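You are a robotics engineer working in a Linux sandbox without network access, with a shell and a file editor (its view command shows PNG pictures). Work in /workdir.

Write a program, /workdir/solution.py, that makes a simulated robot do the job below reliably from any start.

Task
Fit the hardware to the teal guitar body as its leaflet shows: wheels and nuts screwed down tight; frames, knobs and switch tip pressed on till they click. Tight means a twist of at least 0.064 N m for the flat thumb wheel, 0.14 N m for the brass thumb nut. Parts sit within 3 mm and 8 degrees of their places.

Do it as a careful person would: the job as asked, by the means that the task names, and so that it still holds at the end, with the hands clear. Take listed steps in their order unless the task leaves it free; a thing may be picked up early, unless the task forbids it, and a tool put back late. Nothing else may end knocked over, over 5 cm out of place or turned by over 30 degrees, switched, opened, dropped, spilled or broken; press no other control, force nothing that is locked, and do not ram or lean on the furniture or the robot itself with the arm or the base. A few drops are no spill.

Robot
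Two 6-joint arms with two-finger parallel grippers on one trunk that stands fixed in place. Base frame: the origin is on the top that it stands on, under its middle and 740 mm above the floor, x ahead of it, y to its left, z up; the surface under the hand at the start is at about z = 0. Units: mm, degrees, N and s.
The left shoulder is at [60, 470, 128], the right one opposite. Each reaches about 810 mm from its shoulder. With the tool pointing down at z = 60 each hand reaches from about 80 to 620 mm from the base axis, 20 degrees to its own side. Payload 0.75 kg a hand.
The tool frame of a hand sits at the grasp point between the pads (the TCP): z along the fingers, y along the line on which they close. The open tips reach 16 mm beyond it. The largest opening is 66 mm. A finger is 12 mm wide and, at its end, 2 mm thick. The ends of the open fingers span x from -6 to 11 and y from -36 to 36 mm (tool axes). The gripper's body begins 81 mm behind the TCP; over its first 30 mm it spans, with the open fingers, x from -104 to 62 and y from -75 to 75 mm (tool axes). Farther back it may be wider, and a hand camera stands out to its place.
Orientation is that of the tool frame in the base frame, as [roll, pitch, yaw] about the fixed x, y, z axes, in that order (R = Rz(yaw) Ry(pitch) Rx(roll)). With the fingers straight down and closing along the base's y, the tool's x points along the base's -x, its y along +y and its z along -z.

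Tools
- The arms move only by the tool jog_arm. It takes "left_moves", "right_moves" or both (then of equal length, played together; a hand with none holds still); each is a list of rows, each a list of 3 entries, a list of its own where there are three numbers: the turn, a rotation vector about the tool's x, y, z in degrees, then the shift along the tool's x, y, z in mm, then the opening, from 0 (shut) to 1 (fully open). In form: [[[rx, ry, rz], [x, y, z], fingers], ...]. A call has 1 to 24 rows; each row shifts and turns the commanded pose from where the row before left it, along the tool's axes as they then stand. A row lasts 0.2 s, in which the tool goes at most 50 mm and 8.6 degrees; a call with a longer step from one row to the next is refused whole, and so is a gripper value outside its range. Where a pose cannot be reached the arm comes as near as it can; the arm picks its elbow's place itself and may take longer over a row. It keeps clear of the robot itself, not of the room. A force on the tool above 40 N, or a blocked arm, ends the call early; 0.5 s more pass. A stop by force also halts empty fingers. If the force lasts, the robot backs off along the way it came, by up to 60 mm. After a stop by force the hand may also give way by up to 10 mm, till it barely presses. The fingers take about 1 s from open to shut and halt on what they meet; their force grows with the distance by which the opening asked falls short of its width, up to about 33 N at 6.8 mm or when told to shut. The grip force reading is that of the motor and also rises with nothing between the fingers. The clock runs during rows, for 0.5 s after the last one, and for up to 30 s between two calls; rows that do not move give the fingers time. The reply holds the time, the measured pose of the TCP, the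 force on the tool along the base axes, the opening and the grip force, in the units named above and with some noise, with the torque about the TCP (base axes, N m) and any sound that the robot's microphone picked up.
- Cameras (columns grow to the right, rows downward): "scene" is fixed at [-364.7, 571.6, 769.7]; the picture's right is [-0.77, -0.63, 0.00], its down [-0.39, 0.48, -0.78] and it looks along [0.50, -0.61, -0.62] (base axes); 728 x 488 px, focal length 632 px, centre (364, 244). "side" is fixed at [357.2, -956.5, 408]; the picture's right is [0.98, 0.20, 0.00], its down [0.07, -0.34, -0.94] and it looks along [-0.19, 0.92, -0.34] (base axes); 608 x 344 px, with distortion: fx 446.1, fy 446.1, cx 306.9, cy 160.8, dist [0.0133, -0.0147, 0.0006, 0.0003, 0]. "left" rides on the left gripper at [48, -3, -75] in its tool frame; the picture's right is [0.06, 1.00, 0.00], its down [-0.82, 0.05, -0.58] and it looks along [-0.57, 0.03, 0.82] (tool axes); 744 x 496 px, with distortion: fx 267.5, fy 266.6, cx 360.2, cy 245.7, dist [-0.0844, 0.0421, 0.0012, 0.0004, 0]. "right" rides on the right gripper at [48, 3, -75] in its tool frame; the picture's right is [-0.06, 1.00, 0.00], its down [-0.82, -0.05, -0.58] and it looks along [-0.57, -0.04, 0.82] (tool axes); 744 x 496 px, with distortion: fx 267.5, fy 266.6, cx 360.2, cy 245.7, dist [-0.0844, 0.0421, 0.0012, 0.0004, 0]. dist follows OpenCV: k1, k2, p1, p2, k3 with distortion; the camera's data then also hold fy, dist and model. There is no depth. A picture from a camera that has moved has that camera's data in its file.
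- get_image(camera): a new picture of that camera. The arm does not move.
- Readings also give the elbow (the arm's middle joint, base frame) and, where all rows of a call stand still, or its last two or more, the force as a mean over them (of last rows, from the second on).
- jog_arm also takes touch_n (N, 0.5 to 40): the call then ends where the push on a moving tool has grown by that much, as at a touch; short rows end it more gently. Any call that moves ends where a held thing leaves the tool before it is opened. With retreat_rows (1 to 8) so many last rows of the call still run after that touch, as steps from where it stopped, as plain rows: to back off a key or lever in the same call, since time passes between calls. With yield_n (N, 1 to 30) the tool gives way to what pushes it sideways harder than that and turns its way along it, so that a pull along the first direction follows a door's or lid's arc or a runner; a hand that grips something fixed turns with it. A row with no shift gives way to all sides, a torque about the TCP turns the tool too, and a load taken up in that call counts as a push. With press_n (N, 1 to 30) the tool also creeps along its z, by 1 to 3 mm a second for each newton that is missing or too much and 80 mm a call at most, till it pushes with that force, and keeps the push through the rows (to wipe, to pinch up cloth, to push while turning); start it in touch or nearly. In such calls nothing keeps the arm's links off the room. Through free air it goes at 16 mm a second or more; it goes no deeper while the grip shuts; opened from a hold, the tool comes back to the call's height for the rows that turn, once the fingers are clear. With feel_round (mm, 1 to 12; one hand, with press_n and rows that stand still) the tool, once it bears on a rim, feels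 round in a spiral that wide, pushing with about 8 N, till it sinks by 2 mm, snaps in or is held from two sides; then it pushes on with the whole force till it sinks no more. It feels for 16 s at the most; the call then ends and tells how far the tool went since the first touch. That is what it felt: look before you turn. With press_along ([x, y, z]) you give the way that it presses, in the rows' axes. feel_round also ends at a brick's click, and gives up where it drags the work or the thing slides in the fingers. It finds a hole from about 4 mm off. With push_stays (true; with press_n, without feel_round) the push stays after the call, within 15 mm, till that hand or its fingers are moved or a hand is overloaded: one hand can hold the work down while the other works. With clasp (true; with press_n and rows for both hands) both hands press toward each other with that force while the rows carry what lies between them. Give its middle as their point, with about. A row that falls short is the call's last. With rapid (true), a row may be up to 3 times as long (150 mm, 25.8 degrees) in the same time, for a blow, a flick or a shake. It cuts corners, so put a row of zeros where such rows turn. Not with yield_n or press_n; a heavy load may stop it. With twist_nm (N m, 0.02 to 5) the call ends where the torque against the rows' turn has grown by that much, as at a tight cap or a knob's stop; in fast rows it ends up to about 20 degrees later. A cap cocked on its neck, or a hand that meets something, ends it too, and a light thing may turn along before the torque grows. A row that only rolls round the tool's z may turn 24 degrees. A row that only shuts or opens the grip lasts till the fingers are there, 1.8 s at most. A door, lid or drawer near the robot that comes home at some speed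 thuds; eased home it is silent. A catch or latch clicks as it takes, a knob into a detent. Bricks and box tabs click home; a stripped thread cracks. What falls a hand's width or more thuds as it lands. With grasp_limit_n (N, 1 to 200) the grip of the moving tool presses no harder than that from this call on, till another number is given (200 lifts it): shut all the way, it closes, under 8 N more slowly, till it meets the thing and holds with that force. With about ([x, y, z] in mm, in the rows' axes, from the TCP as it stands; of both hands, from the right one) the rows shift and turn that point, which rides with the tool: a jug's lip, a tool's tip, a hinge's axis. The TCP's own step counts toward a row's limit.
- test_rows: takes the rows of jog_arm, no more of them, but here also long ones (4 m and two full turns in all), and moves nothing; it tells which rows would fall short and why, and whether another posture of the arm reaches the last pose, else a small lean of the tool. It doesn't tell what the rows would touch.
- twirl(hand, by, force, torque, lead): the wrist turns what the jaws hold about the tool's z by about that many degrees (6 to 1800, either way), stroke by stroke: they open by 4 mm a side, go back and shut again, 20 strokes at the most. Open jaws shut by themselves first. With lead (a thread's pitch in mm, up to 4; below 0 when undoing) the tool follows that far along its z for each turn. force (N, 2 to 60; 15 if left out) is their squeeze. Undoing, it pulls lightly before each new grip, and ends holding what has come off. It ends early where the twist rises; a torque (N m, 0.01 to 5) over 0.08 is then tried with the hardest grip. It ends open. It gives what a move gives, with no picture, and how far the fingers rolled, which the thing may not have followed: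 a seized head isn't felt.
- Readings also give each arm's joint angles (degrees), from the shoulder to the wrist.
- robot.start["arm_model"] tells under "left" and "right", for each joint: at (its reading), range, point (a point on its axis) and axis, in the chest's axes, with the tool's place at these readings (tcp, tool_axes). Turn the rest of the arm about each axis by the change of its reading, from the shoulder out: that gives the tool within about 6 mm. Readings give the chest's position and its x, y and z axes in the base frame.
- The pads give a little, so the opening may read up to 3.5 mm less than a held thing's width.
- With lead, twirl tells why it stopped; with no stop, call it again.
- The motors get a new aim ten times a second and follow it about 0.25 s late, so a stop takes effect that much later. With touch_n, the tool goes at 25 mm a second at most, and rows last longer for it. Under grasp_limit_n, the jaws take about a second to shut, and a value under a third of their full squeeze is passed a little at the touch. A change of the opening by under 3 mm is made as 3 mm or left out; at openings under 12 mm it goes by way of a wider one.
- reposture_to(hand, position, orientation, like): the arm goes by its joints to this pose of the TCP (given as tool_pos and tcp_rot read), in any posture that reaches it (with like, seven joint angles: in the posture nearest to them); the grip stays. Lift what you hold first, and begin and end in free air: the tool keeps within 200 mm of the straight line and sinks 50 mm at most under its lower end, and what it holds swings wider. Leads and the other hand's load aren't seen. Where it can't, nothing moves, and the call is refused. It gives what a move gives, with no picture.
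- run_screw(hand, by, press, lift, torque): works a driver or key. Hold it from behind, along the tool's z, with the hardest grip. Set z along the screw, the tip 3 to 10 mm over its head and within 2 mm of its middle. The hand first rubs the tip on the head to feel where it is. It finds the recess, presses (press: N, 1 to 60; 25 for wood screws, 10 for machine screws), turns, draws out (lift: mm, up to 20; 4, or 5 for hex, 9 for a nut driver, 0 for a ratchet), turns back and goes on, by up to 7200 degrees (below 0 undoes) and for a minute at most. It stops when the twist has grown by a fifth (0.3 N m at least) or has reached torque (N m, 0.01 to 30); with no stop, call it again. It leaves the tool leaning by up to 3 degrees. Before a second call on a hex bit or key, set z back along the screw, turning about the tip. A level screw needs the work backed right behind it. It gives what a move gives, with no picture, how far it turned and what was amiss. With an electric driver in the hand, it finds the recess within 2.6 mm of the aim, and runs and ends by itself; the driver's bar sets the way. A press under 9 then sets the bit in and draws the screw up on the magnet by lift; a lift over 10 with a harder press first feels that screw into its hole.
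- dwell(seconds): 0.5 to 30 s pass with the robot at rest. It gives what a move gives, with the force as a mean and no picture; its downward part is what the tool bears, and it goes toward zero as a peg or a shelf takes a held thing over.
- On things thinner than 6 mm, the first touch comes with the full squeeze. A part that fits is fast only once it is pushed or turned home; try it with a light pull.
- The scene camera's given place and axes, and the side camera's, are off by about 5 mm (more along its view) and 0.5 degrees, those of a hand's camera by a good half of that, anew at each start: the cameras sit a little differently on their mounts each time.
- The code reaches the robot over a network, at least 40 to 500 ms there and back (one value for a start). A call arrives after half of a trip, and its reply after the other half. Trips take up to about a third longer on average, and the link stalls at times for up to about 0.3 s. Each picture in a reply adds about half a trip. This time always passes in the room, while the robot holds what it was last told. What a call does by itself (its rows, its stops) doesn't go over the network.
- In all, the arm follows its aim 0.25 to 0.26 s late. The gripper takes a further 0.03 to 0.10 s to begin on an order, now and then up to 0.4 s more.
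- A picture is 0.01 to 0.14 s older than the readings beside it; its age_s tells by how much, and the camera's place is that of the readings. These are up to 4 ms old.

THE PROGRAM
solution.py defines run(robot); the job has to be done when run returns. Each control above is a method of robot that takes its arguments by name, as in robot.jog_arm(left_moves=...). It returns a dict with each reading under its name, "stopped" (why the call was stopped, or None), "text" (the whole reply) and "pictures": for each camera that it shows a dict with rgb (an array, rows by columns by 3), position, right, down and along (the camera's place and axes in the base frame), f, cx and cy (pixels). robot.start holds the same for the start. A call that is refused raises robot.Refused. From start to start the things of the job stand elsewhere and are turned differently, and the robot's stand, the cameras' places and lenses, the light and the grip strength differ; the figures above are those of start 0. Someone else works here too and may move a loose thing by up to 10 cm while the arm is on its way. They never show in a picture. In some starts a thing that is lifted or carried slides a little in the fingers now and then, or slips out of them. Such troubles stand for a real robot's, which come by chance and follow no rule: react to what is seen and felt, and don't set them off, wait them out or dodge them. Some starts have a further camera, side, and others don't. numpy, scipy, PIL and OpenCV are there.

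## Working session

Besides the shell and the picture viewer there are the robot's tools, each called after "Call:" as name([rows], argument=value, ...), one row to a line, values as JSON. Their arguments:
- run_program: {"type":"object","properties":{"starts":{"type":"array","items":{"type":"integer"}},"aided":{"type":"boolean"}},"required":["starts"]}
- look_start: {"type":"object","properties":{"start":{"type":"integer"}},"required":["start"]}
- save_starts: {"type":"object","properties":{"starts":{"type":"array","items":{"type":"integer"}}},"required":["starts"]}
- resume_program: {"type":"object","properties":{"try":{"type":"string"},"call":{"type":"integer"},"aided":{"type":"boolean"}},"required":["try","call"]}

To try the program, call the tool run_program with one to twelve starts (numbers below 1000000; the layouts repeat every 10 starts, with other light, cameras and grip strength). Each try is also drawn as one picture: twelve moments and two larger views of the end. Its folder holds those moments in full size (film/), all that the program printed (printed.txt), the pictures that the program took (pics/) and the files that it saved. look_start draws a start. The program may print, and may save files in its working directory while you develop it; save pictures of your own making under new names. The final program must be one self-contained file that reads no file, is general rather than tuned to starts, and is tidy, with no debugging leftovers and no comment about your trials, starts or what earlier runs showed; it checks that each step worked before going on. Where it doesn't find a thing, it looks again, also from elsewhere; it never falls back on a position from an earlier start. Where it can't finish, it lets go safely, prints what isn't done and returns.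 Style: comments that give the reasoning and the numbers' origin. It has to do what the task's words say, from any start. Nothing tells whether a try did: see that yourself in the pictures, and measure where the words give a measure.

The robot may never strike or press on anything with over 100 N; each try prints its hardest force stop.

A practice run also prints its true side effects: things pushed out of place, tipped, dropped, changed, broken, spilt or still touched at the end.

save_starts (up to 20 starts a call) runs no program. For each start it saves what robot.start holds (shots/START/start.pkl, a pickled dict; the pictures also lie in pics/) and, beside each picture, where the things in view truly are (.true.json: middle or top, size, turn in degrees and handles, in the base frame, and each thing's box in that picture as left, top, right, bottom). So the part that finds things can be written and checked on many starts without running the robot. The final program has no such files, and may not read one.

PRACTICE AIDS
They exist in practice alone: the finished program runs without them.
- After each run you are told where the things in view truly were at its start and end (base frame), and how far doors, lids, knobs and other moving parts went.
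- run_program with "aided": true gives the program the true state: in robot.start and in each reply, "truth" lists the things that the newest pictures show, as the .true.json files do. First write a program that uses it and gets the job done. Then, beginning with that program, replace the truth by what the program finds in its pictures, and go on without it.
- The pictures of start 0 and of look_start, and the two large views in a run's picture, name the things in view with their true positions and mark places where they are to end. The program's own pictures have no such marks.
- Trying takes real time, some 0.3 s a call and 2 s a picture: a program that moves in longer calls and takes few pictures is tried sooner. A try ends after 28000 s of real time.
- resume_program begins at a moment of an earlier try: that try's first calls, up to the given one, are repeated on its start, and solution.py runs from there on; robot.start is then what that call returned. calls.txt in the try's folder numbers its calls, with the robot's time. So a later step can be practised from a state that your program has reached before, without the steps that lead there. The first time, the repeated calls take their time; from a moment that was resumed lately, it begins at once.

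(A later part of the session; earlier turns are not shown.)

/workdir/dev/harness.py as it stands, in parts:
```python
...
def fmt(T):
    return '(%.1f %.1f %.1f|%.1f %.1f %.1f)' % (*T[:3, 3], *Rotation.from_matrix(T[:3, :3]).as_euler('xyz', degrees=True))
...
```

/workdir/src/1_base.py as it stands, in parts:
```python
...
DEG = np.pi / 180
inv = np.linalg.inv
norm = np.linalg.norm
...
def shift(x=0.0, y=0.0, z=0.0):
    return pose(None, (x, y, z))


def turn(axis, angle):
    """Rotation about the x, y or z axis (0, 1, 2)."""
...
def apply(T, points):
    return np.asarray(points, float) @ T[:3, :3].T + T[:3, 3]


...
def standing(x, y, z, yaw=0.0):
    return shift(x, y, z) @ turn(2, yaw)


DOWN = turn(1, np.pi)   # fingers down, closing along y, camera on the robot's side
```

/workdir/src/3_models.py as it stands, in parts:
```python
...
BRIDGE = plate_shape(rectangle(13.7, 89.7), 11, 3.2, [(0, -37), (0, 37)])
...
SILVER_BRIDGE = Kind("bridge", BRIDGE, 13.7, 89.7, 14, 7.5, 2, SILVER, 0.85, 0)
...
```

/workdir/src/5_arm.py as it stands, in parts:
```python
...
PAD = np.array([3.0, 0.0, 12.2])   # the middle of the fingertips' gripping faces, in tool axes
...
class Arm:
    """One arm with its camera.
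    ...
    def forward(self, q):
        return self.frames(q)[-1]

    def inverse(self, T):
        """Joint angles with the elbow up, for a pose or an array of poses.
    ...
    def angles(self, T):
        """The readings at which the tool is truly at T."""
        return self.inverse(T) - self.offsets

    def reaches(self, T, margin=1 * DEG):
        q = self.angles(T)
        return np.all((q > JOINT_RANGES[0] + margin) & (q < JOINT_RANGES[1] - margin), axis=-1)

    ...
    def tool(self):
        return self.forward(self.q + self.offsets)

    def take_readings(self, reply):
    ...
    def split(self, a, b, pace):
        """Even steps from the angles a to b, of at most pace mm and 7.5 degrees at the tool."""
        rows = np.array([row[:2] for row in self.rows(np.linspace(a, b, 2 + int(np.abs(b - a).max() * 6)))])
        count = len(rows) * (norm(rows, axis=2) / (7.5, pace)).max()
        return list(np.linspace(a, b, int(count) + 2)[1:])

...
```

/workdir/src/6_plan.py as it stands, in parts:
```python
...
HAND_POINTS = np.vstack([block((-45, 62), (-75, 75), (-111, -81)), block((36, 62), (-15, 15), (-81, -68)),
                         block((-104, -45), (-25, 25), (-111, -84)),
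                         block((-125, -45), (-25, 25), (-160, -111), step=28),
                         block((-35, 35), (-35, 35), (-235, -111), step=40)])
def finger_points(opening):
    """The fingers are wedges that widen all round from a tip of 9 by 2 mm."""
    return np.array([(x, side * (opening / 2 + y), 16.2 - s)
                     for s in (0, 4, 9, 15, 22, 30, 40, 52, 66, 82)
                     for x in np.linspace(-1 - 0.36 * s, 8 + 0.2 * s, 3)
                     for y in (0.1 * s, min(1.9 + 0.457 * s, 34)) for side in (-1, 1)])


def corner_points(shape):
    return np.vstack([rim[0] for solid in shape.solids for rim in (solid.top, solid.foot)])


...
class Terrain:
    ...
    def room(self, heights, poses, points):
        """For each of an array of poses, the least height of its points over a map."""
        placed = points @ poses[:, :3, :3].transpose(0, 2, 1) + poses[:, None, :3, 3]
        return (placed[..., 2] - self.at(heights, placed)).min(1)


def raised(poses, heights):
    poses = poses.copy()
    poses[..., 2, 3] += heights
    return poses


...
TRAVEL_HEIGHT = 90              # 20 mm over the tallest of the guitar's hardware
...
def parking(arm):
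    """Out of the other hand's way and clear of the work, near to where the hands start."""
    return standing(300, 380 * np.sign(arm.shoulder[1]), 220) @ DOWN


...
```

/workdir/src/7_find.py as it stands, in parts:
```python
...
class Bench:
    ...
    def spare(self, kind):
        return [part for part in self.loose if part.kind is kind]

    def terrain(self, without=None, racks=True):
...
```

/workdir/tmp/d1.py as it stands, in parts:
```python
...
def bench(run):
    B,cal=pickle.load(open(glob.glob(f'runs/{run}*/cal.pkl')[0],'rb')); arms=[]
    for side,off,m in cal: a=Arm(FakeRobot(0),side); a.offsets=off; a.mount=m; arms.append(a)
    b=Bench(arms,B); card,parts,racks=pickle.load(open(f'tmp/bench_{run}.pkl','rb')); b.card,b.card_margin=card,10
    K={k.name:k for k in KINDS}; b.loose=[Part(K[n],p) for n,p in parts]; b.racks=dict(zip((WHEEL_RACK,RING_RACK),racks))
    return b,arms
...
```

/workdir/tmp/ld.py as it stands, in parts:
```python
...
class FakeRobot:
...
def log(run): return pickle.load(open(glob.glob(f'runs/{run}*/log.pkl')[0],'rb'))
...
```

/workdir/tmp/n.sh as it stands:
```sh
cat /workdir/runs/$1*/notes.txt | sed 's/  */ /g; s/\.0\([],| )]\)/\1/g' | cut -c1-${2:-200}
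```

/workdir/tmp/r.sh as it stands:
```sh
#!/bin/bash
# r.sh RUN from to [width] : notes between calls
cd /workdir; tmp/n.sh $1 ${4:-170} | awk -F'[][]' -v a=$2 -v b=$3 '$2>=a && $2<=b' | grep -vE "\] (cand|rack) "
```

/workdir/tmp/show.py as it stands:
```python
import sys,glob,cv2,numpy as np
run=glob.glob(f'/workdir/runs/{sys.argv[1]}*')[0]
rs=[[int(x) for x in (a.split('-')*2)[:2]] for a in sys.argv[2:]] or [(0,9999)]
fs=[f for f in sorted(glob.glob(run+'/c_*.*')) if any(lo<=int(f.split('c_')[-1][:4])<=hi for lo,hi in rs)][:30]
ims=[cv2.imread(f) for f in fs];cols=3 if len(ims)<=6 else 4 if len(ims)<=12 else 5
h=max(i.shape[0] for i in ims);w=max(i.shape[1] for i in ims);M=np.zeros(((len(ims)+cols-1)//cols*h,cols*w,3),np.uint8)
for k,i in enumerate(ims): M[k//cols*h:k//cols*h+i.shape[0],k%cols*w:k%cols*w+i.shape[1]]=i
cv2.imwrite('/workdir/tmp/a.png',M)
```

```bash
cd /workdir && tmp/r.sh 021_start1 925 1000 150 | grep -vE " body |lower "; echo; tmp/r.sh 021_start1 1040 1255 170 | grep -vE " body |lower |in hand|push"
```

```text
[925] in hand (0.77 0.28 -0.35|-0.05 0.54 0.11) 0.94 264 w 35.4
[927] in hand (0.77 0.28 -0.34|-0.00 0.52 0.10) 0.95 396 w 35.4
[930] hover [-0.37 0.43 3.23]
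[934] lowered [ 0.16 0.07 -6.07] of 5.8 T[262, 39] yaw -91 tilt 0 z [49, 52]
[938] inspect (-0.46 0.26 -0.09|0.27 -0.63 -0.05) 1.01 154 T[262, 40] yaw -91 tilt 0 z [49, 52]
[938] ===== 12 switch tip 
[939] plan switch tip right 11.6 (586.3 -305.7 6.2|89.9 -0 -178.2) tool (586.1 -297.7 18.7|-0 0.1 -88.2) regrip (510 -289.5 6.3|90 0 0)
[942] spot (-1.31 -0.76 1.18|-0.07 4.67 0.01) z -0.9 0.96 42 
[944] spot (0.13 0.17 0.10|-0.02 1.00 0.00) z -0.7 0.94 43 
[948] at grip [-0.28 -0.14 -0.48]
[949] shut 11.4 [-1.25 -0.41 -2.15]
[951] in hand (-0.62 0.03 0.60|0.01 1.36 0.11) 0.91 22 w 11.4
[951] TROUBLE the hand has no clear way
[953] ===== 12 switch tip held 
[954] in hand (-0.16 -0.03 0.41|-0.00 0.58 0.06) 0.91 22 w 11.4
[956] in hand (-0.02 0.07 -0.15|0.01 -0.00 0.12) 0.61 23 w 11.4
[962] put down (520.5 -420 6.3|90 0 -90) sunk 1.7
[965] TROUBLE the grip does not suit the place
[967] ===== 12 switch tip 
[968] plan switch tip right 11 (520.5 -420.6 6.3|90 0 -90) tool (500 -420.6 16.3|-0 35 180) fit 
[971] spot (-0.73 0.96 0.18|-0.06 -0.73 -0.00) z -1 1.16 40 
[973] spot (-0.57 0.85 -0.34|-0.04 1.43 0.00) z -1.8 1.16 41 
[976] at grip [0.73 0.57 0.61]
[977] shut 11.2 [ 0.35 2.01 -0.43]
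[980] in hand (1.34 0.02 0.81|0.07 0.42 -0.11) 0.88 25 w 11.2
[982] in hand (1.35 0.03 0.76|0.16 0.90 -0.24) 0.8 50 w 11.2
[984] in hand (1.41 0.00 0.66|0.18 1.17 -0.27) 0.84 75 w 11.2
[988] hover [-0.3 0.14 5.45]
[994] < heard: snap
[997] lowered [ -0.68 0.25 -12.01] of 10.3 
[1000] ===== 13 black knob 

[1049] seek black knob ['(139.7 -267.7 -0.1|-0.1 -0 0)'] T[604, -350] yaw -155 tilt 0 z [0, 16] T[47, -192] yaw -124 tilt 0 z [0, 16] T[133, -267] yaw -155 tilt 0 z [0, 1
[1050] plan black knob right 0.1 (139.7 -267.7 -0.1|-0.1 -0 0) tool (141.8 -264.1 19.3|-0.1 5.1 60) fit 
[1052] spot (1.12 -0.17 -0.41|-0.01 -0.04 -0.00) z -0.5 0.67 110 T[133, -267] yaw -155 tilt 0 z [0, 16]
[1067] seek black knob ['(139.8 -267.7 -0.1|-0.1 -0 0)'] T[604, -350] yaw -155 tilt 0 z [0, 16] T[47, -192] yaw -124 tilt 0 z [0, 16] T[133, -267] yaw -155 tilt 0 z [0, 1
[1068] plan black knob right 0.1 (139.8 -267.7 -0.1|-0.1 -0 0) tool (141.8 -264.1 19.3|-0.1 5.1 60) fit 
[1070] spot (1.32 -0.35 -0.19|-0.02 -0.11 -0.00) z -0.3 0.68 110 T[133, -267] yaw -155 tilt 0 z [0, 16]
[1085] seek black knob [] T[604, -350] yaw -155 tilt 0 z [0, 16] T[47, -192] yaw -124 tilt 0 z [0, 16] T[133, -267] yaw -155 tilt 0 z [0, 16] T[230, -145] yaw -64 tilt 0 
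[1100] seek black knob [] T[604, -350] yaw -155 tilt 0 z [0, 16] T[47, -192] yaw -124 tilt 0 z [0, 16] T[133, -267] yaw -155 tilt 0 z [0, 16] T[230, -145] yaw -64 tilt 0 
[1195] seek black knob ['(318.2 473.9 41.8|-0.2 0 -0)'] T[604, -350] yaw -155 tilt 0 z [0, 16] T[47, -192] yaw -124 tilt 0 z [0, 16] T[133, -267] yaw -155 tilt 0 z [0, 16
[1196] plan black knob left 5.4 (318.2 473.9 41.8|-0.2 0 -0) tool (323.5 470.9 60.3|-0.2 14.9 -30.1) regrip (150 60 0|0 0 -75)
[1198] spot (-8.48 8.13 0.06|0.06 -0.03 -0.00) z 41.8 0.23 90 T[230, -145] yaw -64 tilt 0 z [44, 60]
[1213] seek black knob ['(254.7 559.1 42.2|-0.1 -0.1 0)'] T[604, -350] yaw -155 tilt 0 z [0, 16] T[47, -192] yaw -124 tilt 0 z [0, 16] T[133, -267] yaw -155 tilt 0 z [0, 
[1214] plan black knob left 5.3 (254.7 559.1 42.2|-0.1 -0.1 0) tool (260.7 559.2 60.7|-0.1 14.9 0) regrip (150 60 0|0 0 -75)
[1216] spot (-4.10 -7.69 -0.27|0.03 0.02 -0.00) z 41.9 0.83 100 T[230, -145] yaw -64 tilt 0 z [44, 60]
[1218] spot (-2.94 -1.31 0.63|0.11 0.09 -0.00) z 42.5 0.76 106 T[230, -145] yaw -64 tilt 0 z [44, 60]
[1221] at grip [-0.16 -0.08 -0.1 ]
[1222] TROUBLE it is not between the fingers
[1226] ===== 14 black knob 
[1241] seek black knob ['(251.4 513.4 42.1|-0.1 0.1 0.1)'] T[604, -350] yaw -155 tilt 0 z [0, 16] T[47, -192] yaw -124 tilt 0 z [0, 16] T[133, -267] yaw -155 tilt 0 z [0,
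[1242] plan black knob left 5.4 (251.4 513.4 42.1|-0.1 0.1 0.1) tool (257.4 513.4 60.6|-0.1 15.1 0.1) regrip (150 60 0|0 0 -75)
[1244] spot (10.91 -4.19 1.43|0.03 -0.15 -0.00) z 43.5 0.92 103 T[230, -145] yaw -64 tilt 0 z [44, 60]
[1246] spot (1.69 -0.47 -0.09|0.01 -0.03 -0.00) z 43.4 0.82 105 T[230, -145] yaw -64 tilt 0 z [44, 60]
[1249] at grip [-1.14 -0.01 0.63]
[1250] TROUBLE it is not between the fingers
[1254] ===== 14 black knob 
```

```bash
cd /workdir && tmp/r.sh 021_start1 1000 1036 170 | grep -E "spot|plan|hand"; for r in 021_start4 020_start2; do tmp/n.sh $r | awk '/===== 13/{f=1} f' | grep -E "spot|plan" | cut -c1-90; done; python3 tmp/show.py 021_start1 1000-1075 1198-1218
```

```text
[1002] plan black knob right 0 (529.4 -360.4 -0.1|-0.1 -0.1 0) tool (532.2 -359.6 19.7|-0.1 -0.1 15) fit 
[1004] spot (0.19 -0.09 0.32|0.24 -0.10 -0.00) z 0.2 1.03 116 T[521, -364] yaw -93 tilt 0 z [0, 16]
[1006] spot (-0.21 -0.15 -0.73|0.13 0.02 -0.00) z -0.6 1.07 116 T[521, -364] yaw -93 tilt 0 z [0, 16]
[1015] in hand (0.01 0.08 0.49|0.04 0.02 0.00) 0.86 77 w 23.1
[1017] in hand (-0.06 0.05 0.62|0.11 -0.12 0.00) 0.81 154 w 23.1
[1019] in hand (-0.06 0.03 0.68|0.12 -0.13 0.00) 0.77 231 w 23.1
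[1032] plan black knob right 0.1 (139.9 -268.1 0.1|0 -0.1 0) tool (141.9 -264.6 19.5|-0 4.9 60) fit 
[1034] spot (0.48 0.83 -0.95|0.02 0.09 -0.00) z -0.9 0.69 110 T[133, -267] yaw -155 tilt 0 z [0, 16]
[877] plan black knob right 0 (312 -416.7 0.1|-0.1 -0 -0) tool (314.9 -415.9 19.8|-0.1 0 1
[880] spot (0.30 1.01 -0.01|0.25 0.10 -0.00) z 0.1 0.94 117 T[312, -416] yaw 13 tilt 0 z [
[882] spot (-0.04 0.04 0.85|-0.01 0.11 -0.00) z 0.9 1.13 116 T[312, -416] yaw 13 tilt 0 z 
[905] plan black knob right 0.5 (152.2 -317 0.1|0 0 0) tool (154.3 -313.5 19.5|0 5 60) fit
[907] spot (0.43 0.28 -0.33|0.12 -0.15 0.00) z -0.3 0.9 111 T[152, -317] yaw 23 tilt 0 z [
[909] spot (0.30 0.21 0.18|0.07 -0.10 0.00) z -0.1 0.89 114 T[152, -317] yaw 23 tilt 0 z [
[933] plan gold knob right 0.4 (117.8 -203.7 0.2|0.1 -0.1 -0) tool (122.6 -205 19.2|0.1 10
[935] spot (-0.17 -0.04 0.66|-0.02 0.03 -0.00) z 0.8 0.94 109 T[118, -204] yaw 89 tilt 0 z
[937] spot (0.04 -0.32 0.68|0.11 0.02 0.00) z 1.5 0.93 108 T[118, -204] yaw 89 tilt 0 z [0
[962] plan gold knob right 2.7 (43.9 -306.8 0.1|-0.2 0.1 -0) tool (50.7 -305 18.1|-0.2 20.
[964] spot (0.23 0.76 1.03|0.02 0.07 0.00) z 1.1 0.98 92 T[45, -307] yaw 28 tilt 0 z [0, 1
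[966] spot (-0.13 -0.09 0.23|0.02 0.06 0.00) z 1.3 0.92 92 T[45, -307] yaw 28 tilt 0 z [0,
[789] plan black knob right 0 (545.9 -348.8 0.2|-0 -0.1 -0) tool (547.3 -351.4 19.9|0.1 -0
[792] spot (-0.29 -1.15 0.33|0.13 -0.07 0.00) z 0.5 0.91 117
[794] spot (0.04 -0.11 0.30|0.21 -0.07 0.00) z 0.7 0.89 118
[821] plan black knob right 0.9 (184 -385 0.2|-0.1 -0 -0) tool (188.4 -382.4 19.2|-0.1 10 
[823] spot (-0.36 0.02 -0.43|0.20 0.05 -0.00) z -0.3 0.77 110
[825] spot (-0.14 -0.02 -0.11|0.03 -0.01 0.00) z -0.4 0.78 110
[851] plan gold knob right 0 (521.7 -454.7 0.2|-0.2 -0 0) tool (524.7 -454.6 19.9|-0.2 -0 
[853] spot (-1.49 -0.10 -0.47|0.22 -0.07 -0.00) z -0.4 0.87 117
[855] spot (0.15 -0.19 0.69|0.33 0.06 -0.00) z 0.3 0.9 118
[880] plan gold knob right 0.2 (136.4 -189.2 0.1|-0 -0 0) tool (140.3 -190.2 19.5|-0 5 -15
[882] spot (-0.93 -0.35 0.57|0.14 -0.05 -0.00) z 0.6 0.75 111
[884] spot (0.02 0.08 0.15|-0.10 -0.03 0.00) z 0.8 0.8 116
```

View /workdir/tmp/a.png

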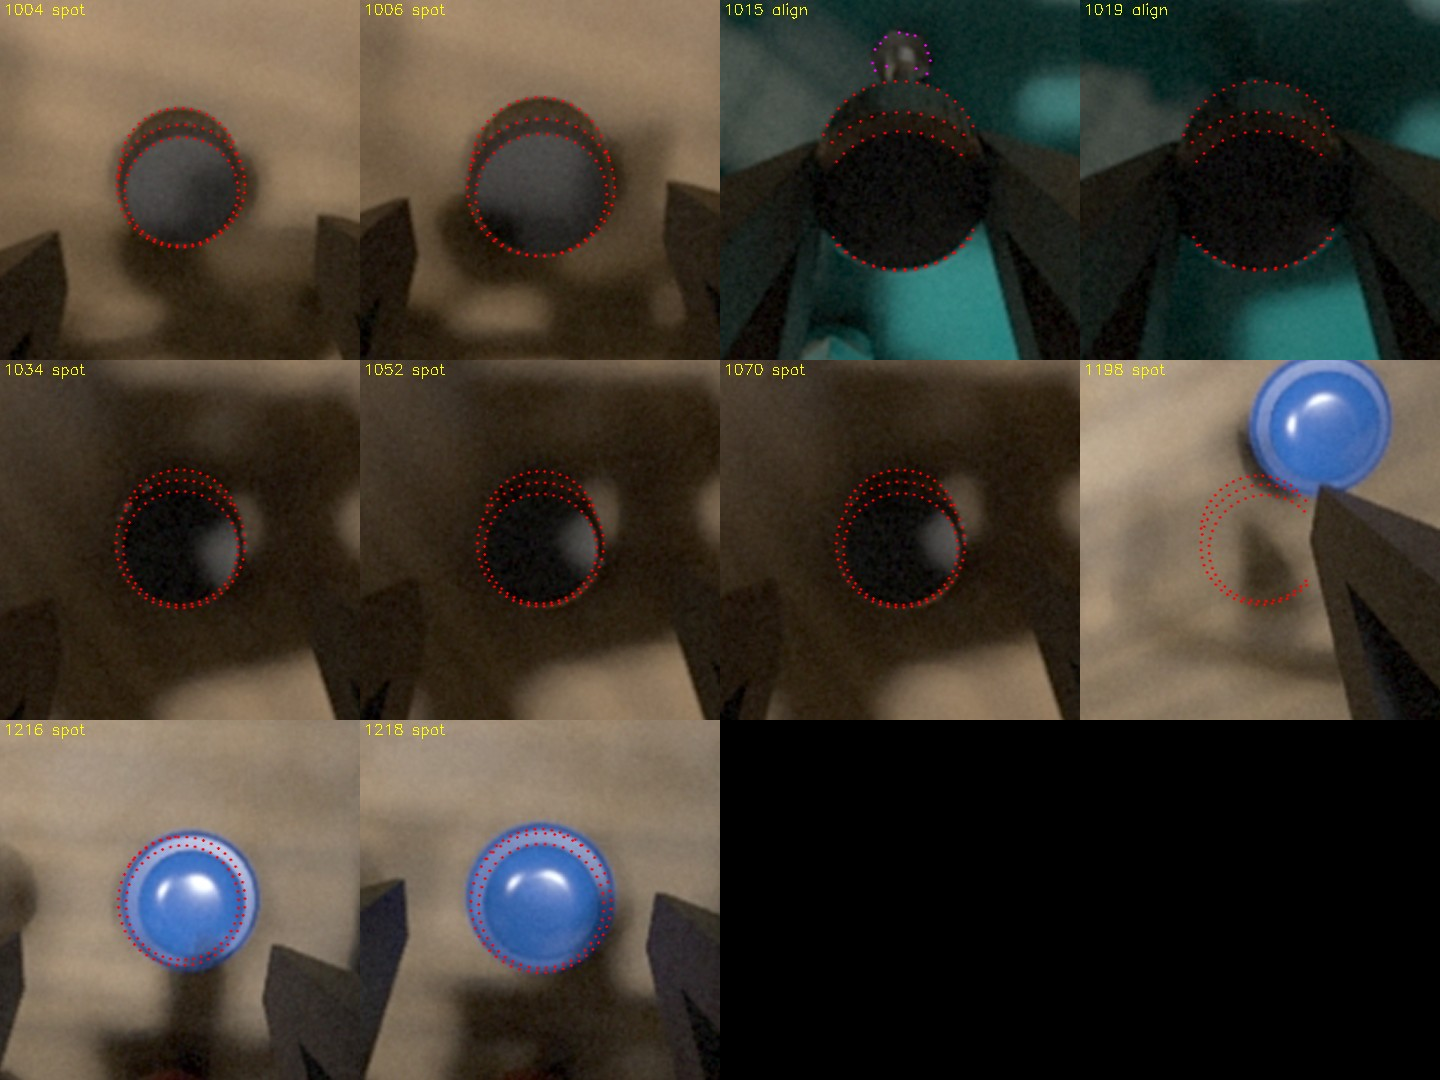

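```bash
cd /workdir && cat > tmp/d3.py <<'E'
exec(open('tmp/d1.py').read().split("if __name__")[0])
b,arms=bench('018_start11'); B,cal=pickle.load(open('runs/021_start1/cal.pkl','rb')); b.body=B
A={a.side:a for a in arms}
for side,off,m in cal: A[side].offsets=off; A[side].mount=m
L={n:(name,k,r) for n,name,k,r in log('021_start1')}
a=A['right']
for n in (179,180,181,182,183,184,185,186):
    l=A['left']; l.take_readings(L[n][2]); print(n,apply(l.tool,PAD),fmt(l.tool@DOWN),l.q/DEG,l.force,len(L[n][1].get('left_moves',[])))
def dbg(arm,terrain,T,load):
    points = np.vstack([finger_points(arm.opening), load])
    def overhead(P):
        lack = max(TRAVEL_HEIGHT - apply(P, np.vstack([points, HAND_POINTS]))[:, 2].min(), 0)
        options = raised(np.array([P] * 11), np.linspace(lack, 0, 11))
        return options[np.argmax(np.r_[arm.reaches(options[:-1], 6 * DEG), True])]
    up, over = overhead(arm.tool), overhead(T); print(fmt(arm.tool@DOWN),fmt(up@DOWN),fmt(over@DOWN),arm.angles(up)/DEG)
    middle = arm.forward((arm.inverse(up) + arm.inverse(over)) / 2)
    for stops in ([], [shift(z=40) @ middle], [shift(z=90) @ middle], [parking(arm)]):
        q = arm.inverse(np.array([up] + stops + [over]))
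        way = np.array([arm.forward(p) for a, b in zip(q, q[1:]) for p in np.linspace(a, b, 30)])
        print(terrain.room(terrain.wide, way, points)[::3].round(), terrain.room(terrain.wide, way, HAND_POINTS)[::3].round(), [arm.reaches(P) for P in stops])
a.opening=0
a.take_readings(L[543][2]); cur=a.tool; a.take_readings(L[546][2]); T=a.tool; a.take_readings(L[543][2])
p=b.spare(SILVER_BRIDGE)[0]; b.loose.remove(p); g=inv(shift(z=-30)@cur)@standing(172.1,-2.2,-.8,15.6*DEG)
dbg(a,b.terrain(),T,apply(g,corner_points(BRIDGE)))
b.loose=[p for p in b.loose if 'knob' in p.kind.name]
a.take_readings(L[950][2]); dbg(a,b.terrain(),shift(510-586,16,0)@turn(2,0)@a.tool@turn(2,np.pi),np.zeros((0,3)))
E
python3 tmp/d3.py
```

```text
179 [345.99 -55.94  68.21] (339.0 -56.0 78.6|0.3 20.0 -179.2) [-69.58  49.37  43.11  20.59  79.96 108.66] [  3.4 -10.   -2. ] 2
180 [346.42 -56.78  68.31] (339.4 -56.8 78.7|0.5 20.0 -179.1) [-69.54  49.38  43.08  20.5   79.72 108.64] [-0.7 -0.2 -0.1] 2
181 [340.76 -55.32  64.76] (334.2 -55.4 75.5|0.4 17.7 -178.7) [-69.3   49.56  42.86  18.37  80.73 108.85] [-1.18  5.84  3.72] 6
182 [335.99 -55.28  64.05] (329.9 -55.3 75.0|0.8 15.2 -178.3) [-68.87  49.66  42.3   15.83  81.64 109.28] [0.47 5.04 3.99] 6
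183 [335.96 -56.2   65.34] (329.0 -56.1 75.8|0.8 20.0 -179.1) [-70.47  47.62  46.98  20.66  77.73 107.1 ] [ 1.6 -2.7 -1.5] 2
184 [332.27 -55.21  64.39] (325.6 -55.2 75.1|0.8 18.0 -178.5) [-70.15  47.87  46.2   18.71  78.94 107.28] [-0.65  6.98  4.06] 7
185 [329.52 -55.21  64.27] (323.3 -55.2 75.2|1.4 16.0 -177.6) [-69.69  47.88  45.77  16.61  79.49 107.34] [0.56 5.92 5.91] 5
186 [329.31 -55.21  63.78] (323.5 -55.1 74.9|2.1 13.7 -176.7) [-68.88  48.2   44.85  14.17  80.15 107.69] [ 5.37 -4.52 11.06] 5
(172.9 -8.9 43.7|0.3 9.2 -74.1) (172.9 -8.9 43.7|0.3 9.2 -74.1) (347.2 -103.1 119.7|0.5 10.7 0.2) [ 72.35  24.66  91.87   9.3   58.6  143.34]
[28. -6. -0. -2.  3. 11. 19. 27. 47. 34.] [ 60.  68.  77.  72.  82.  87.  94. 104. 114. 120.] []
[28. -5.  2. 10. 16. 14. 22. 30. 36. 44. 49. 50. 49. 49. 49. 50. 61. 61. 40. 40.] [ 60.  68.  76.  84.  93.  88.  96. 106. 115. 125. 131. 125. 125. 127. 126. 129. 128. 127. 126. 128.] [np.True_]
[28. -0. 12. 25. 36. 39. 52. 65. 78. 90. 99. 95. 89. 84. 79. 74. 80. 75. 49. 43.] [ 60.  72.  85.  99. 115. 112. 126. 140. 156. 171. 181. 170. 165. 161. 156. 153. 147. 141. 135. 132.] [np.True_]
[ 28.  10.  24.  37.  53.  91. 107. 152. 172. 187. 197. 190. 185. 177. 171. 162. 121. 108.  69.  53.] [ 60.  83. 101. 125. 149. 168. 188. 227. 242. 275. 283. 280. 276. 252. 239. 224. 193. 180. 160. 141.] [np.True_]
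(583.3 -298.4 41.0|-1.0 -0.3 -82.6) (583.3 -298.4 106.3|-1.0 -0.3 -82.6) (507.3 -282.4 106.2|1.0 0.3 97.4) [16.26 45.24 42.85  3.6  96.01 98.55]
[90. 91. 91. 92. 92. 92. 92. 92. 91. 91.] [  90.    5.   40. -283. -258.   76.  -17.    0.   60.  129.] []
[ 90.  95.  99. 104. 108. 112. 117. 121. 125. 129. 132. 128. 124. 119. 115. 111. 106. 102.  97.  93.] [  90.  -26.   13.   35.   57.   79. -258. -254. -225.   78.   98.  123.   15.   28.   23.   36.   57.   88.  118.  149.] [np.True_]
[ 90. 100. 109. 119. 129. 138. 148. 157. 167. 176. 182. 173. 164. 155. 145. 136. 126. 116. 106.  97.] [  90.  -21.    6.   50.   60. -236. -227. -218. -208.  125.  148.   47.   55.   46.   36.   52.   77.  102.  127.  152.] [np.True_]
[ 90. 116. 140. 161. 178. 186. 196. 202. 192. 202. 204. 196. 179. 176. 175. 156. 150. 141. 123. 104.] [ 90.  30. 124. 214. 257. 247. 268. 274. 288. 287. 286. 281. 276. 269. 248. 236. 214. 198. 181. 162.] [np.True_]
```

```bash
cd /workdir && cat > tmp/d4.py <<'E'
exec(open('tmp/ld.py').read())
import re
arms={s:Arm(FakeRobot(0),s) for s in ('left','right')}
free=[]
for run in sys.argv[1:]:
    L={n:(name,k,r) for n,name,k,r in log(run)}; prev=None; step=''
    for l in open(glob.glob(f'runs/{run}*/notes.txt')[0]):
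        m=re.match(r'\[(\d+)\] +(.*)',l)
        if not m: continue
        n,t=int(m[1]),m[2]
        if t.startswith('====='): step=t[6:18]
        if t.startswith('lower '):
            side='left' if 'left_moves' in L[n][1] else 'right'; a=arms[side]; P=[];F=[]
            if prev is not None and n-prev<=4 and all(L[i][0]=='jog_arm' for i in range(prev,n+1)):
                for i in range(prev,n+1): a.take_readings(L[i][2]); P.append(apply(a.tool,PAD)); F.append(a.force)
                if n-prev==1: free.append(F[1][2])
                else: print(run[-2:],n,step.ljust(12),t[6:9],'F0 %.0f'%F[0][2],' | '.join('dz %.1f lat %.1f F %.0f/%.0f'%(P[i-1][2]-P[i][2],norm((P[i]-P[0])[:2]),F[i][2],norm(F[i][:2])) for i in range(1,len(P))))
        if t.startswith(('lower ','hover','felt')): prev=n
        elif not t.startswith('<'): prev=None
print(np.percentile(free,[0,5,25,50,75,95,100]))
E
python3 tmp/d4.py 021_start1 021_start7
```

```text
t1 154 0 silver pic 7.0 F0 -2 dz 1.2 lat 1.5 F 1/3 | dz 5.2 lat 0.2 F -0/5
t1 157 0 silver pic 7.0 F0 -1 dz 1.1 lat 0.5 F 6/7 | dz -0.0 lat 0.5 F 7/7
t1 182 1 black pick 7.0 F0 -2 dz -0.1 lat 0.9 F -0/1 | dz 3.8 lat 5.2 F 4/6 | dz 1.0 lat 9.8 F 4/5
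t1 186 1 black pick 7.0 F0 4 dz -1.8 lat 1.3 F -2/3 | dz 1.1 lat 3.9 F 4/7 | dz 0.3 lat 6.5 F 6/6 | dz 0.8 lat 6.7 F 11/7
t1 203 1 black pick 7.0 F0 2 dz 0.8 lat 1.0 F 9/2 | dz 0.2 lat 0.7 F 11/12
t1 230 2 pickup fra 7.0 F0 7 dz 0.1 lat 0.6 F 8/11 | dz 4.9 lat 0.3 F 3/4
t1 234 2 pickup fra 7.0 F0 4 dz 0.3 lat 0.0 F 7/9 | dz -0.0 lat 0.5 F 7/2
t1 268 3 pickup fra 7.0 F0 5 dz -0.0 lat 0.3 F 6/1 | dz 0.4 lat 0.2 F 10/10
t1 316 4 thumb whee 7.0 F0 3 dz 3.1 lat 0.7 F 10/4 | dz -0.0 lat 0.7 F 8/4
t1 318 4 thumb whee 7.0 F0 8 dz -0.0 lat 0.1 F 12/7 | dz 0.1 lat 0.0 F 10/5
t1 383 5 thumb whee 7.0 F0 -0 dz 1.7 lat 0.9 F 3/2 | dz 1.6 lat 1.2 F 2/2 | dz 1.8 lat 1.5 F 4/4
t1 386 5 thumb whee 7.0 F0 2 dz 3.2 lat 0.8 F 3/1 | dz 2.4 lat 0.9 F 2/1
t1 390 5 thumb whee 7.0 F0 2 dz 3.2 lat 0.8 F 7/2 | dz 0.0 lat 0.8 F 4/3 | dz 0.0 lat 0.7 F 6/5 | dz 0.0 lat 0.7 F 10/5
t1 393 5 thumb whee 7.0 F0 10 dz 0.1 lat 0.2 F 11/1 | dz -0.1 lat 0.0 F 4/3 | dz 0.0 lat 0.0 F 8/5
t1 497 6 tailpiece  7.0 F0 2 dz 2.1 lat 0.3 F 14/1 | dz 0.0 lat 0.3 F 7/2
t1 499 6 tailpiece  7.0 F0 7 dz 0.1 lat 0.0 F 16/1 | dz 0.0 lat 0.1 F 7/4
t1 559 7 bridge hel 7.0 F0 6 dz 1.2 lat 0.2 F 12/4 | dz 0.0 lat 0.2 F 10/3
t1 585 8 thumb nut  5.9 F0 13 dz 0.0 lat 0.1 F 16/1 | dz 0.2 lat 0.2 F 12/3
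t1 631 8 thumb nut  6.7 F0 9 dz 0.5 lat 0.1 F 15/4 | dz 0.0 lat 0.2 F 7/1
t1 748 9 thumb nut  4.7 F0 2 dz 0.3 lat 0.1 F 18/2 | dz 0.1 lat 0.1 F 9/3
t1 773 9 thumb nut  7.0 F0 10 dz 0.4 lat 0.2 F 14/1 | dz 0.1 lat 0.3 F 9/4
t1 904 10 switch ri 7.0 F0 7 dz 0.0 lat 0.1 F 12/3 | dz -0.0 lat 0.0 F 10/1
t1 934 11 pickguard 7.0 F0 6 dz 0.0 lat 0.4 F 13/2 | dz 0.0 lat 0.3 F 8/4
t1 962 12 switch ti 7.0 F0 2 dz 0.2 lat 0.3 F 16/2 | dz -0.1 lat 0.4 F 10/2
t1 991 12 switch ti 7.0 F0 5 dz -0.1 lat 0.5 F 7/6 | dz 6.3 lat 1.8 F 8/6
t1 993 12 switch ti 7.0 F0 8 dz -0.3 lat 1.4 F 8/5 | dz 3.6 lat 0.5 F 8/7
t1 995 12 switch ti 7.0 F0 8 dz 0.9 lat 1.1 F 9/8 | dz 0.5 lat 0.3 F 13/2
t1 997 12 switch ti 7.0 F0 13 dz -0.3 lat 1.3 F 10/14 | dz 0.8 lat 1.0 F 13/4
t1 1024 13 black kno 6.0 F0 2 dz 1.1 lat 0.5 F 13/0 | dz 0.0 lat 0.4 F 10/3
t7 170 0 silver pic 7.0 F0 2 dz 3.2 lat 0.8 F 1/3 | dz 7.1 lat 0.9 F 0/2
t7 174 0 silver pic 7.0 F0 3 dz 0.2 lat 0.7 F 9/4 | dz 0.5 lat 0.4 F 5/5 | dz 0.1 lat 0.5 F 11/2
t7 233 1 black pick 7.0 F0 5 dz 0.5 lat 0.5 F 9/8 | dz 10.0 lat 1.9 F 3/6
t7 236 1 black pick 7.0 F0 6 dz 0.1 lat 0.2 F 11/1 | dz -0.0 lat 0.2 F 11/2
t7 263 2 pickup fra 7.0 F0 7 dz 0.1 lat 0.2 F 14/3 | dz -0.0 lat 0.2 F 10/7
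t7 292 3 pickup fra 7.0 F0 0 dz 2.6 lat 1.0 F 1/12 | dz 5.6 lat 3.1 F 1/9
t7 297 3 pickup fra 7.0 F0 -2 dz 1.3 lat 0.8 F 4/13 | dz 0.1 lat 0.4 F 3/6 | dz -0.1 lat 0.4 F 6/4 | dz 0.0 lat 0.4 F 8/3
t7 299 3 pickup fra 7.0 F0 8 dz 0.5 lat 1.0 F 7/9 | dz -0.0 lat 0.3 F 7/4
t7 330 4 thumb whee 7.0 F0 11 dz 0.1 lat 0.1 F 17/2 | dz 0.0 lat 0.1 F 7/1
t7 402 5 thumb whee 7.0 F0 3 dz 3.0 lat 0.4 F 10/3 | dz 0.0 lat 0.4 F 9/4
t7 404 5 thumb whee 7.0 F0 9 dz 0.0 lat 0.0 F 13/0 | dz 0.0 lat 0.0 F 8/4
t7 481 6 tailpiece  7.0 F0 6 dz 0.2 lat 0.1 F 15/0 | dz -0.0 lat 0.2 F 9/4
t7 507 7 bridge     7.0 F0 5 dz 1.1 lat 0.8 F 11/2 | dz 0.0 lat 0.8 F 9/4
t7 533 8 thumb nut  6.8 F0 3 dz 2.7 lat 0.9 F 14/1 | dz 0.0 lat 0.9 F 9/2
t7 535 8 thumb nut  6.8 F0 9 dz 0.0 lat 0.0 F 17/5 | dz -0.0 lat 0.1 F 9/1
t7 649 9 thumb nut  4.9 F0 2 dz 0.4 lat 0.2 F 10/1 | dz 0.1 lat 0.3 F 5/1 | dz 0.1 lat 0.4 F 10/1
t7 674 9 thumb nut  7.0 F0 7 dz 0.1 lat 0.0 F 14/1 | dz 0.0 lat 0.2 F 7/2
t7 848 10 switch ri 7.0 F0 2 dz 2.5 lat 0.2 F 11/3 | dz -0.0 lat 0.8 F 8/3
t7 850 10 switch ri 7.0 F0 8 dz 0.1 lat 1.1 F 12/3 | dz -0.0 lat 0.3 F 7/5
[-1.7  -0.22  1.8   2.5   5.1   9.13 11.  ]
```

```bash
cd /workdir && tmp/r.sh 021_start4 183 196 130 | grep -v " body "; echo; tmp/r.sh 021_start4 440 520 190 | grep -E "plan|seek|spot|shove|gone"; echo;  tmp/r.sh 021_start4 790 865 150 | grep -vE " body |lower "; echo; tmp/r.sh 021_start7 125 215 180 | grep -E "plan|seek|spot|shove|gone|shut";  tmp/r.sh 021_start7 525 545 150 | grep -vE " body "
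```

```text
[185] lower 7 [-4.92 0.94 -4.12] [2.27 2.67 7.33]
[188] lower 7 [-2.18 -0.4 -6.13] [2.44 2.5 6.87]
[192] lower 7 [ 1.92 0.05 -9.07] [ 4.9 -2.38 10.27]
[195] lower 7 [ 0.44 -0.12 -9.56] [2.11 1.54 8.57]
[195] lowered [-11.56 1.49 -9.56] of 17.7 T[326, -58] yaw 91 tilt 21 z [23, 80]
[195] TROUBLE it did not go onto its place

[451] seek tailpiece ['(618.9 -287.9 -0.1|-0.1 0.7 172.1)'] T[618, -287] yaw -8 tilt 0 z [0, 12]
[452] plan tailpiece right 5.7 (618.9 -287.9 -0.1|-0.1 0.7 172.1) tool (615.7 -291.2 20.4|-0 -35 47.1) shove (578.9 -307.9 -0.1|-0.1 0.7 172.1)
[454] spot (-0.81 -0.29 0.14|-0.15 0.09 0.00) z -0.3 0.95 186 T[618, -287] yaw -8 tilt 0 z [0, 12]
[456] spot (-0.36 0.22 -0.22|0.12 0.09 -0.07) z -0.5 0.86 170 T[618, -287] yaw -8 tilt 0 z [0, 12]
[462] shoved [1.38 0.93 0.08] [1.2 0.3 3.8] 18.2
[480] seek tailpiece ['(576.9 -305.8 -0|0.1 0.1 136.8)'] T[576, -305] yaw -43 tilt 0 z [0, 12]
[481] plan tailpiece right 0.7 (576.9 -305.8 -0|0.1 0.1 136.8) tool (573.4 -309.4 19|0.1 9.9 -133.2) fit 
[483] spot (0.31 -0.87 0.30|-0.19 -0.02 0.22) z 0.1 0.91 148 T[576, -305] yaw -43 tilt 0 z [0, 12]
[485] spot (-0.28 0.05 0.14|-0.23 -0.03 -0.10) z 0.1 0.86 147 T[576, -305] yaw -43 tilt 0 z [0, 12]
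[512] plan bridge right 0 (294.4 -289.4 -0.4|0.1 -0.3 116.7) tool (297.1 -288.1 19.3|0.3 0.1 26.7) fit 
[514] spot (0.34 0.66 -0.83|0.11 0.03 -0.12) z -1.2 1.15 127 T[294, -290] yaw -63 tilt 0 z [0, 14]
[516] spot (0.23 0.18 -0.20|0.24 0.02 0.03) z -1.6 1.13 127 T[294, -290] yaw -63 tilt 0 z [0, 14]

[792] at grip [0.37 0.52 0.32]
[793] shut 35.8 [-0.95 0.16 -1.16]
[796] in hand (1.19 -0.03 -0.57|-0.27 -0.02 3.76) 0.93 133 w 35.2
[798] in hand (1.19 -0.02 -0.70|-0.50 0.17 3.81) 0.95 264 w 35.2
[800] in hand (1.19 -0.02 -0.71|-0.62 0.18 3.80) 0.96 396 w 35.2
[803] hover [-1.43 -0.87 2.93]
[808] lowered [-0.77 0.48 -6.17] of 5.8 T[262, 40] yaw -92 tilt 1 z [49, 52]
[812] inspect (-0.15 0.23 -0.42|0.02 -0.64 -0.71) 0.98 154 T[262, 40] yaw -92 tilt 0 z [49, 52]
[812] ===== 12 switch tip 
[813] plan switch tip right 9.4 (362.4 -411.9 12.2|90 0 -33) tool (352.4 -427.4 25|0 -50 57) fit 
[816] spot (3.87 0.29 0.42|-0.04 -9.34 -0.00) z 6.2 0.98 40 
[818] spot (-0.07 0.06 -0.22|0.00 0.37 0.00) z 6.3 0.8 35 
[821] at grip [-0.42 0.8 -0.53]
[822] shut 11 [-0.61 0.76 -0.4 ]
[826] in hand (4.62 0.06 -5.19|0.14 10.92 0.12) 1 16 w 11.0
[828] in hand (4.46 0.07 -4.87|0.10 10.81 0.11) 1 32 w 11.0
[830] in hand (3.71 0.04 -0.19|0.06 17.22 0.07) 0.97 39 w 11.0
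[831] in hand (3.34 0.05 -2.60|0.12 9.83 0.11) 1 17 w 11.0
[833] in hand (-0.06 -0.03 -0.38|0.15 0.01 0.06) 1 18 w 11.0
[839] put down (210 -420 0|0 0 -75) sunk -3.6
[842] TROUBLE it has turned in the fingers
[844] ===== 12 switch tip 
[845] plan switch tip right 4.1 (209.6 -420.4 0|0 0 -75) tool (218 -418.2 20.1|0 30 15) fit 
[847] spot (0.74 3.34 0.24|-0.00 -0.00 0.00) z 0.2 1.22 14 
[849] spot (-0.05 -0.12 0.20|-0.08 0.03 0.00) z 0.4 0.98 20 
[852] at grip [ 0.14 -0.61 -0.45]
[853] shut 11 [-0.06 -0.61 -0.55]
[857] in hand (-0.18 0.09 -0.58|0.19 0.09 0.10) 0.93 15 w 11.0
[859] in hand (0.03 0.09 -1.03|0.28 0.25 0.15) 0.9 30 w 11.0
[861] in hand (0.26 0.10 -1.44|0.29 0.42 0.15) 1 42 w 11.0
[863] hover [ 0.12 -0.95 2.14]

[132] plan silver pickup left 0 (243.5 287.3 -0.9|-0.1 -0 73.4) tool (246.3 286.5 38.3|0 -0.1 -16.6) fit 
[135] spot (-9.19 -13.76 1.40|0.01 0.03 9.71) z 0.4 0.17 272 T[220, 339] yaw -98 tilt 0 z [0, 34]
[150] seek silver pickup ['(218.4 340.3 -2.3|0.1 0.1 83.3)'] T[220, 339] yaw -98 tilt 0 z [0, 34] T[29, 142] yaw -146 tilt 0 z [0, 34]
[151] plan silver pickup left 0.2 (218.4 340.3 -2.3|0.1 0.1 83.3) tool (222.5 339.9 36.6|-0.1 5.1 -6.7) fit 
[153] spot (0.78 1.19 -0.24|1.22 0.04 -0.02) z -3.3 1.16 290 T[220, 339] yaw -98 tilt 0 z [0, 34]
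[155] spot (0.07 0.20 -0.04|0.17 0.12 0.02) z -3.4 1.17 272 T[220, 339] yaw -98 tilt 0 z [0, 34]
[159] shut 37.4 [-0.53 0.12 -1.73]
[179] plan black pickup left 8.5 (28.8 141.2 -0.9|0.2 -0.5 34.4) tool (35.7 138.4 36.3|0 -50 159.4) shove (128.8 221.2 -0.9|0.2 -0.5 34.4)
[182] spot (0.05 0.53 0.43|-0.35 -0.04 -0.11) z -0.7 0.82 301 T[29, 142] yaw -146 tilt 0 z [0, 34]
[184] spot (-0.13 -0.06 0.37|0.20 0.28 -0.02) z -0.2 0.81 301 T[29, 142] yaw -146 tilt 0 z [0, 34]
[190] shut 37.8 [ 0.01 0.67 -0.46]
[191] shoved [-1.14 -1.03 0.3 ] [-0.7 -1.3 0.7] 37.8
[210] seek black pickup ['(116 226 -0.4|0 -0.1 66.2)'] T[340, 28] yaw -91 tilt 0 z [24, 58] T[117, 226] yaw -115 tilt 0 z [0, 34]
[211] plan black pickup left 2.1 (116 226 -0.4|0 -0.1 66.2) tool (122.4 223.1 37.1|0.1 20 -23.8) fit 
[213] spot (0.10 -0.29 0.11|-0.39 -0.16 -0.05) z -0.5 1.08 272 T[117, 226] yaw -115 tilt 0 z [0, 34]
[215] spot (-0.04 -0.29 -0.12|-0.35 -0.13 -0.01) z -0.9 1.06 272 T[117, 226] yaw -115 tilt 0 z [0, 34]
[526] in hand (-0.26 -0.06 0.48|-0.29 1.64 0.02) 0.85 88 w 16.6
[528] in hand (-0.34 -0.07 0.66|-0.26 1.83 0.02) 0.87 132 w 16.6
[531] hover [-0.9 0.64 1.73]
[533] lower 6.8 [-0.39 -0.02 -0.92] [1.3 1.09 8.8 ]
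[535] lower 6.8 [-0.37 -0.12 -0.91] [1.16 0.61 8.61]
[536] < press_n=5 feel_round=3 press_along=[0.03 0. 1. ] the right went: [0.2, 0.2, -0.6]
[537] reset [-0. 0.1 0. ] [-0.1 0.2 7.2]
[537] felt [-0.45 0. -1.5 ] [-0.1 0.2 7.2]
[539] lower 6.7 [ 0.33 -0.15 -1.61] [ 1.11 1.89 14.45]
[539] lowered [-0.13 -0.15 -1.61] of 2.8 T[298, -153] yaw -53 tilt 0 z [63, 75]
[541] pull [-0.1 0.1 0. ] [ 2.5 5.2 -2.8]
```

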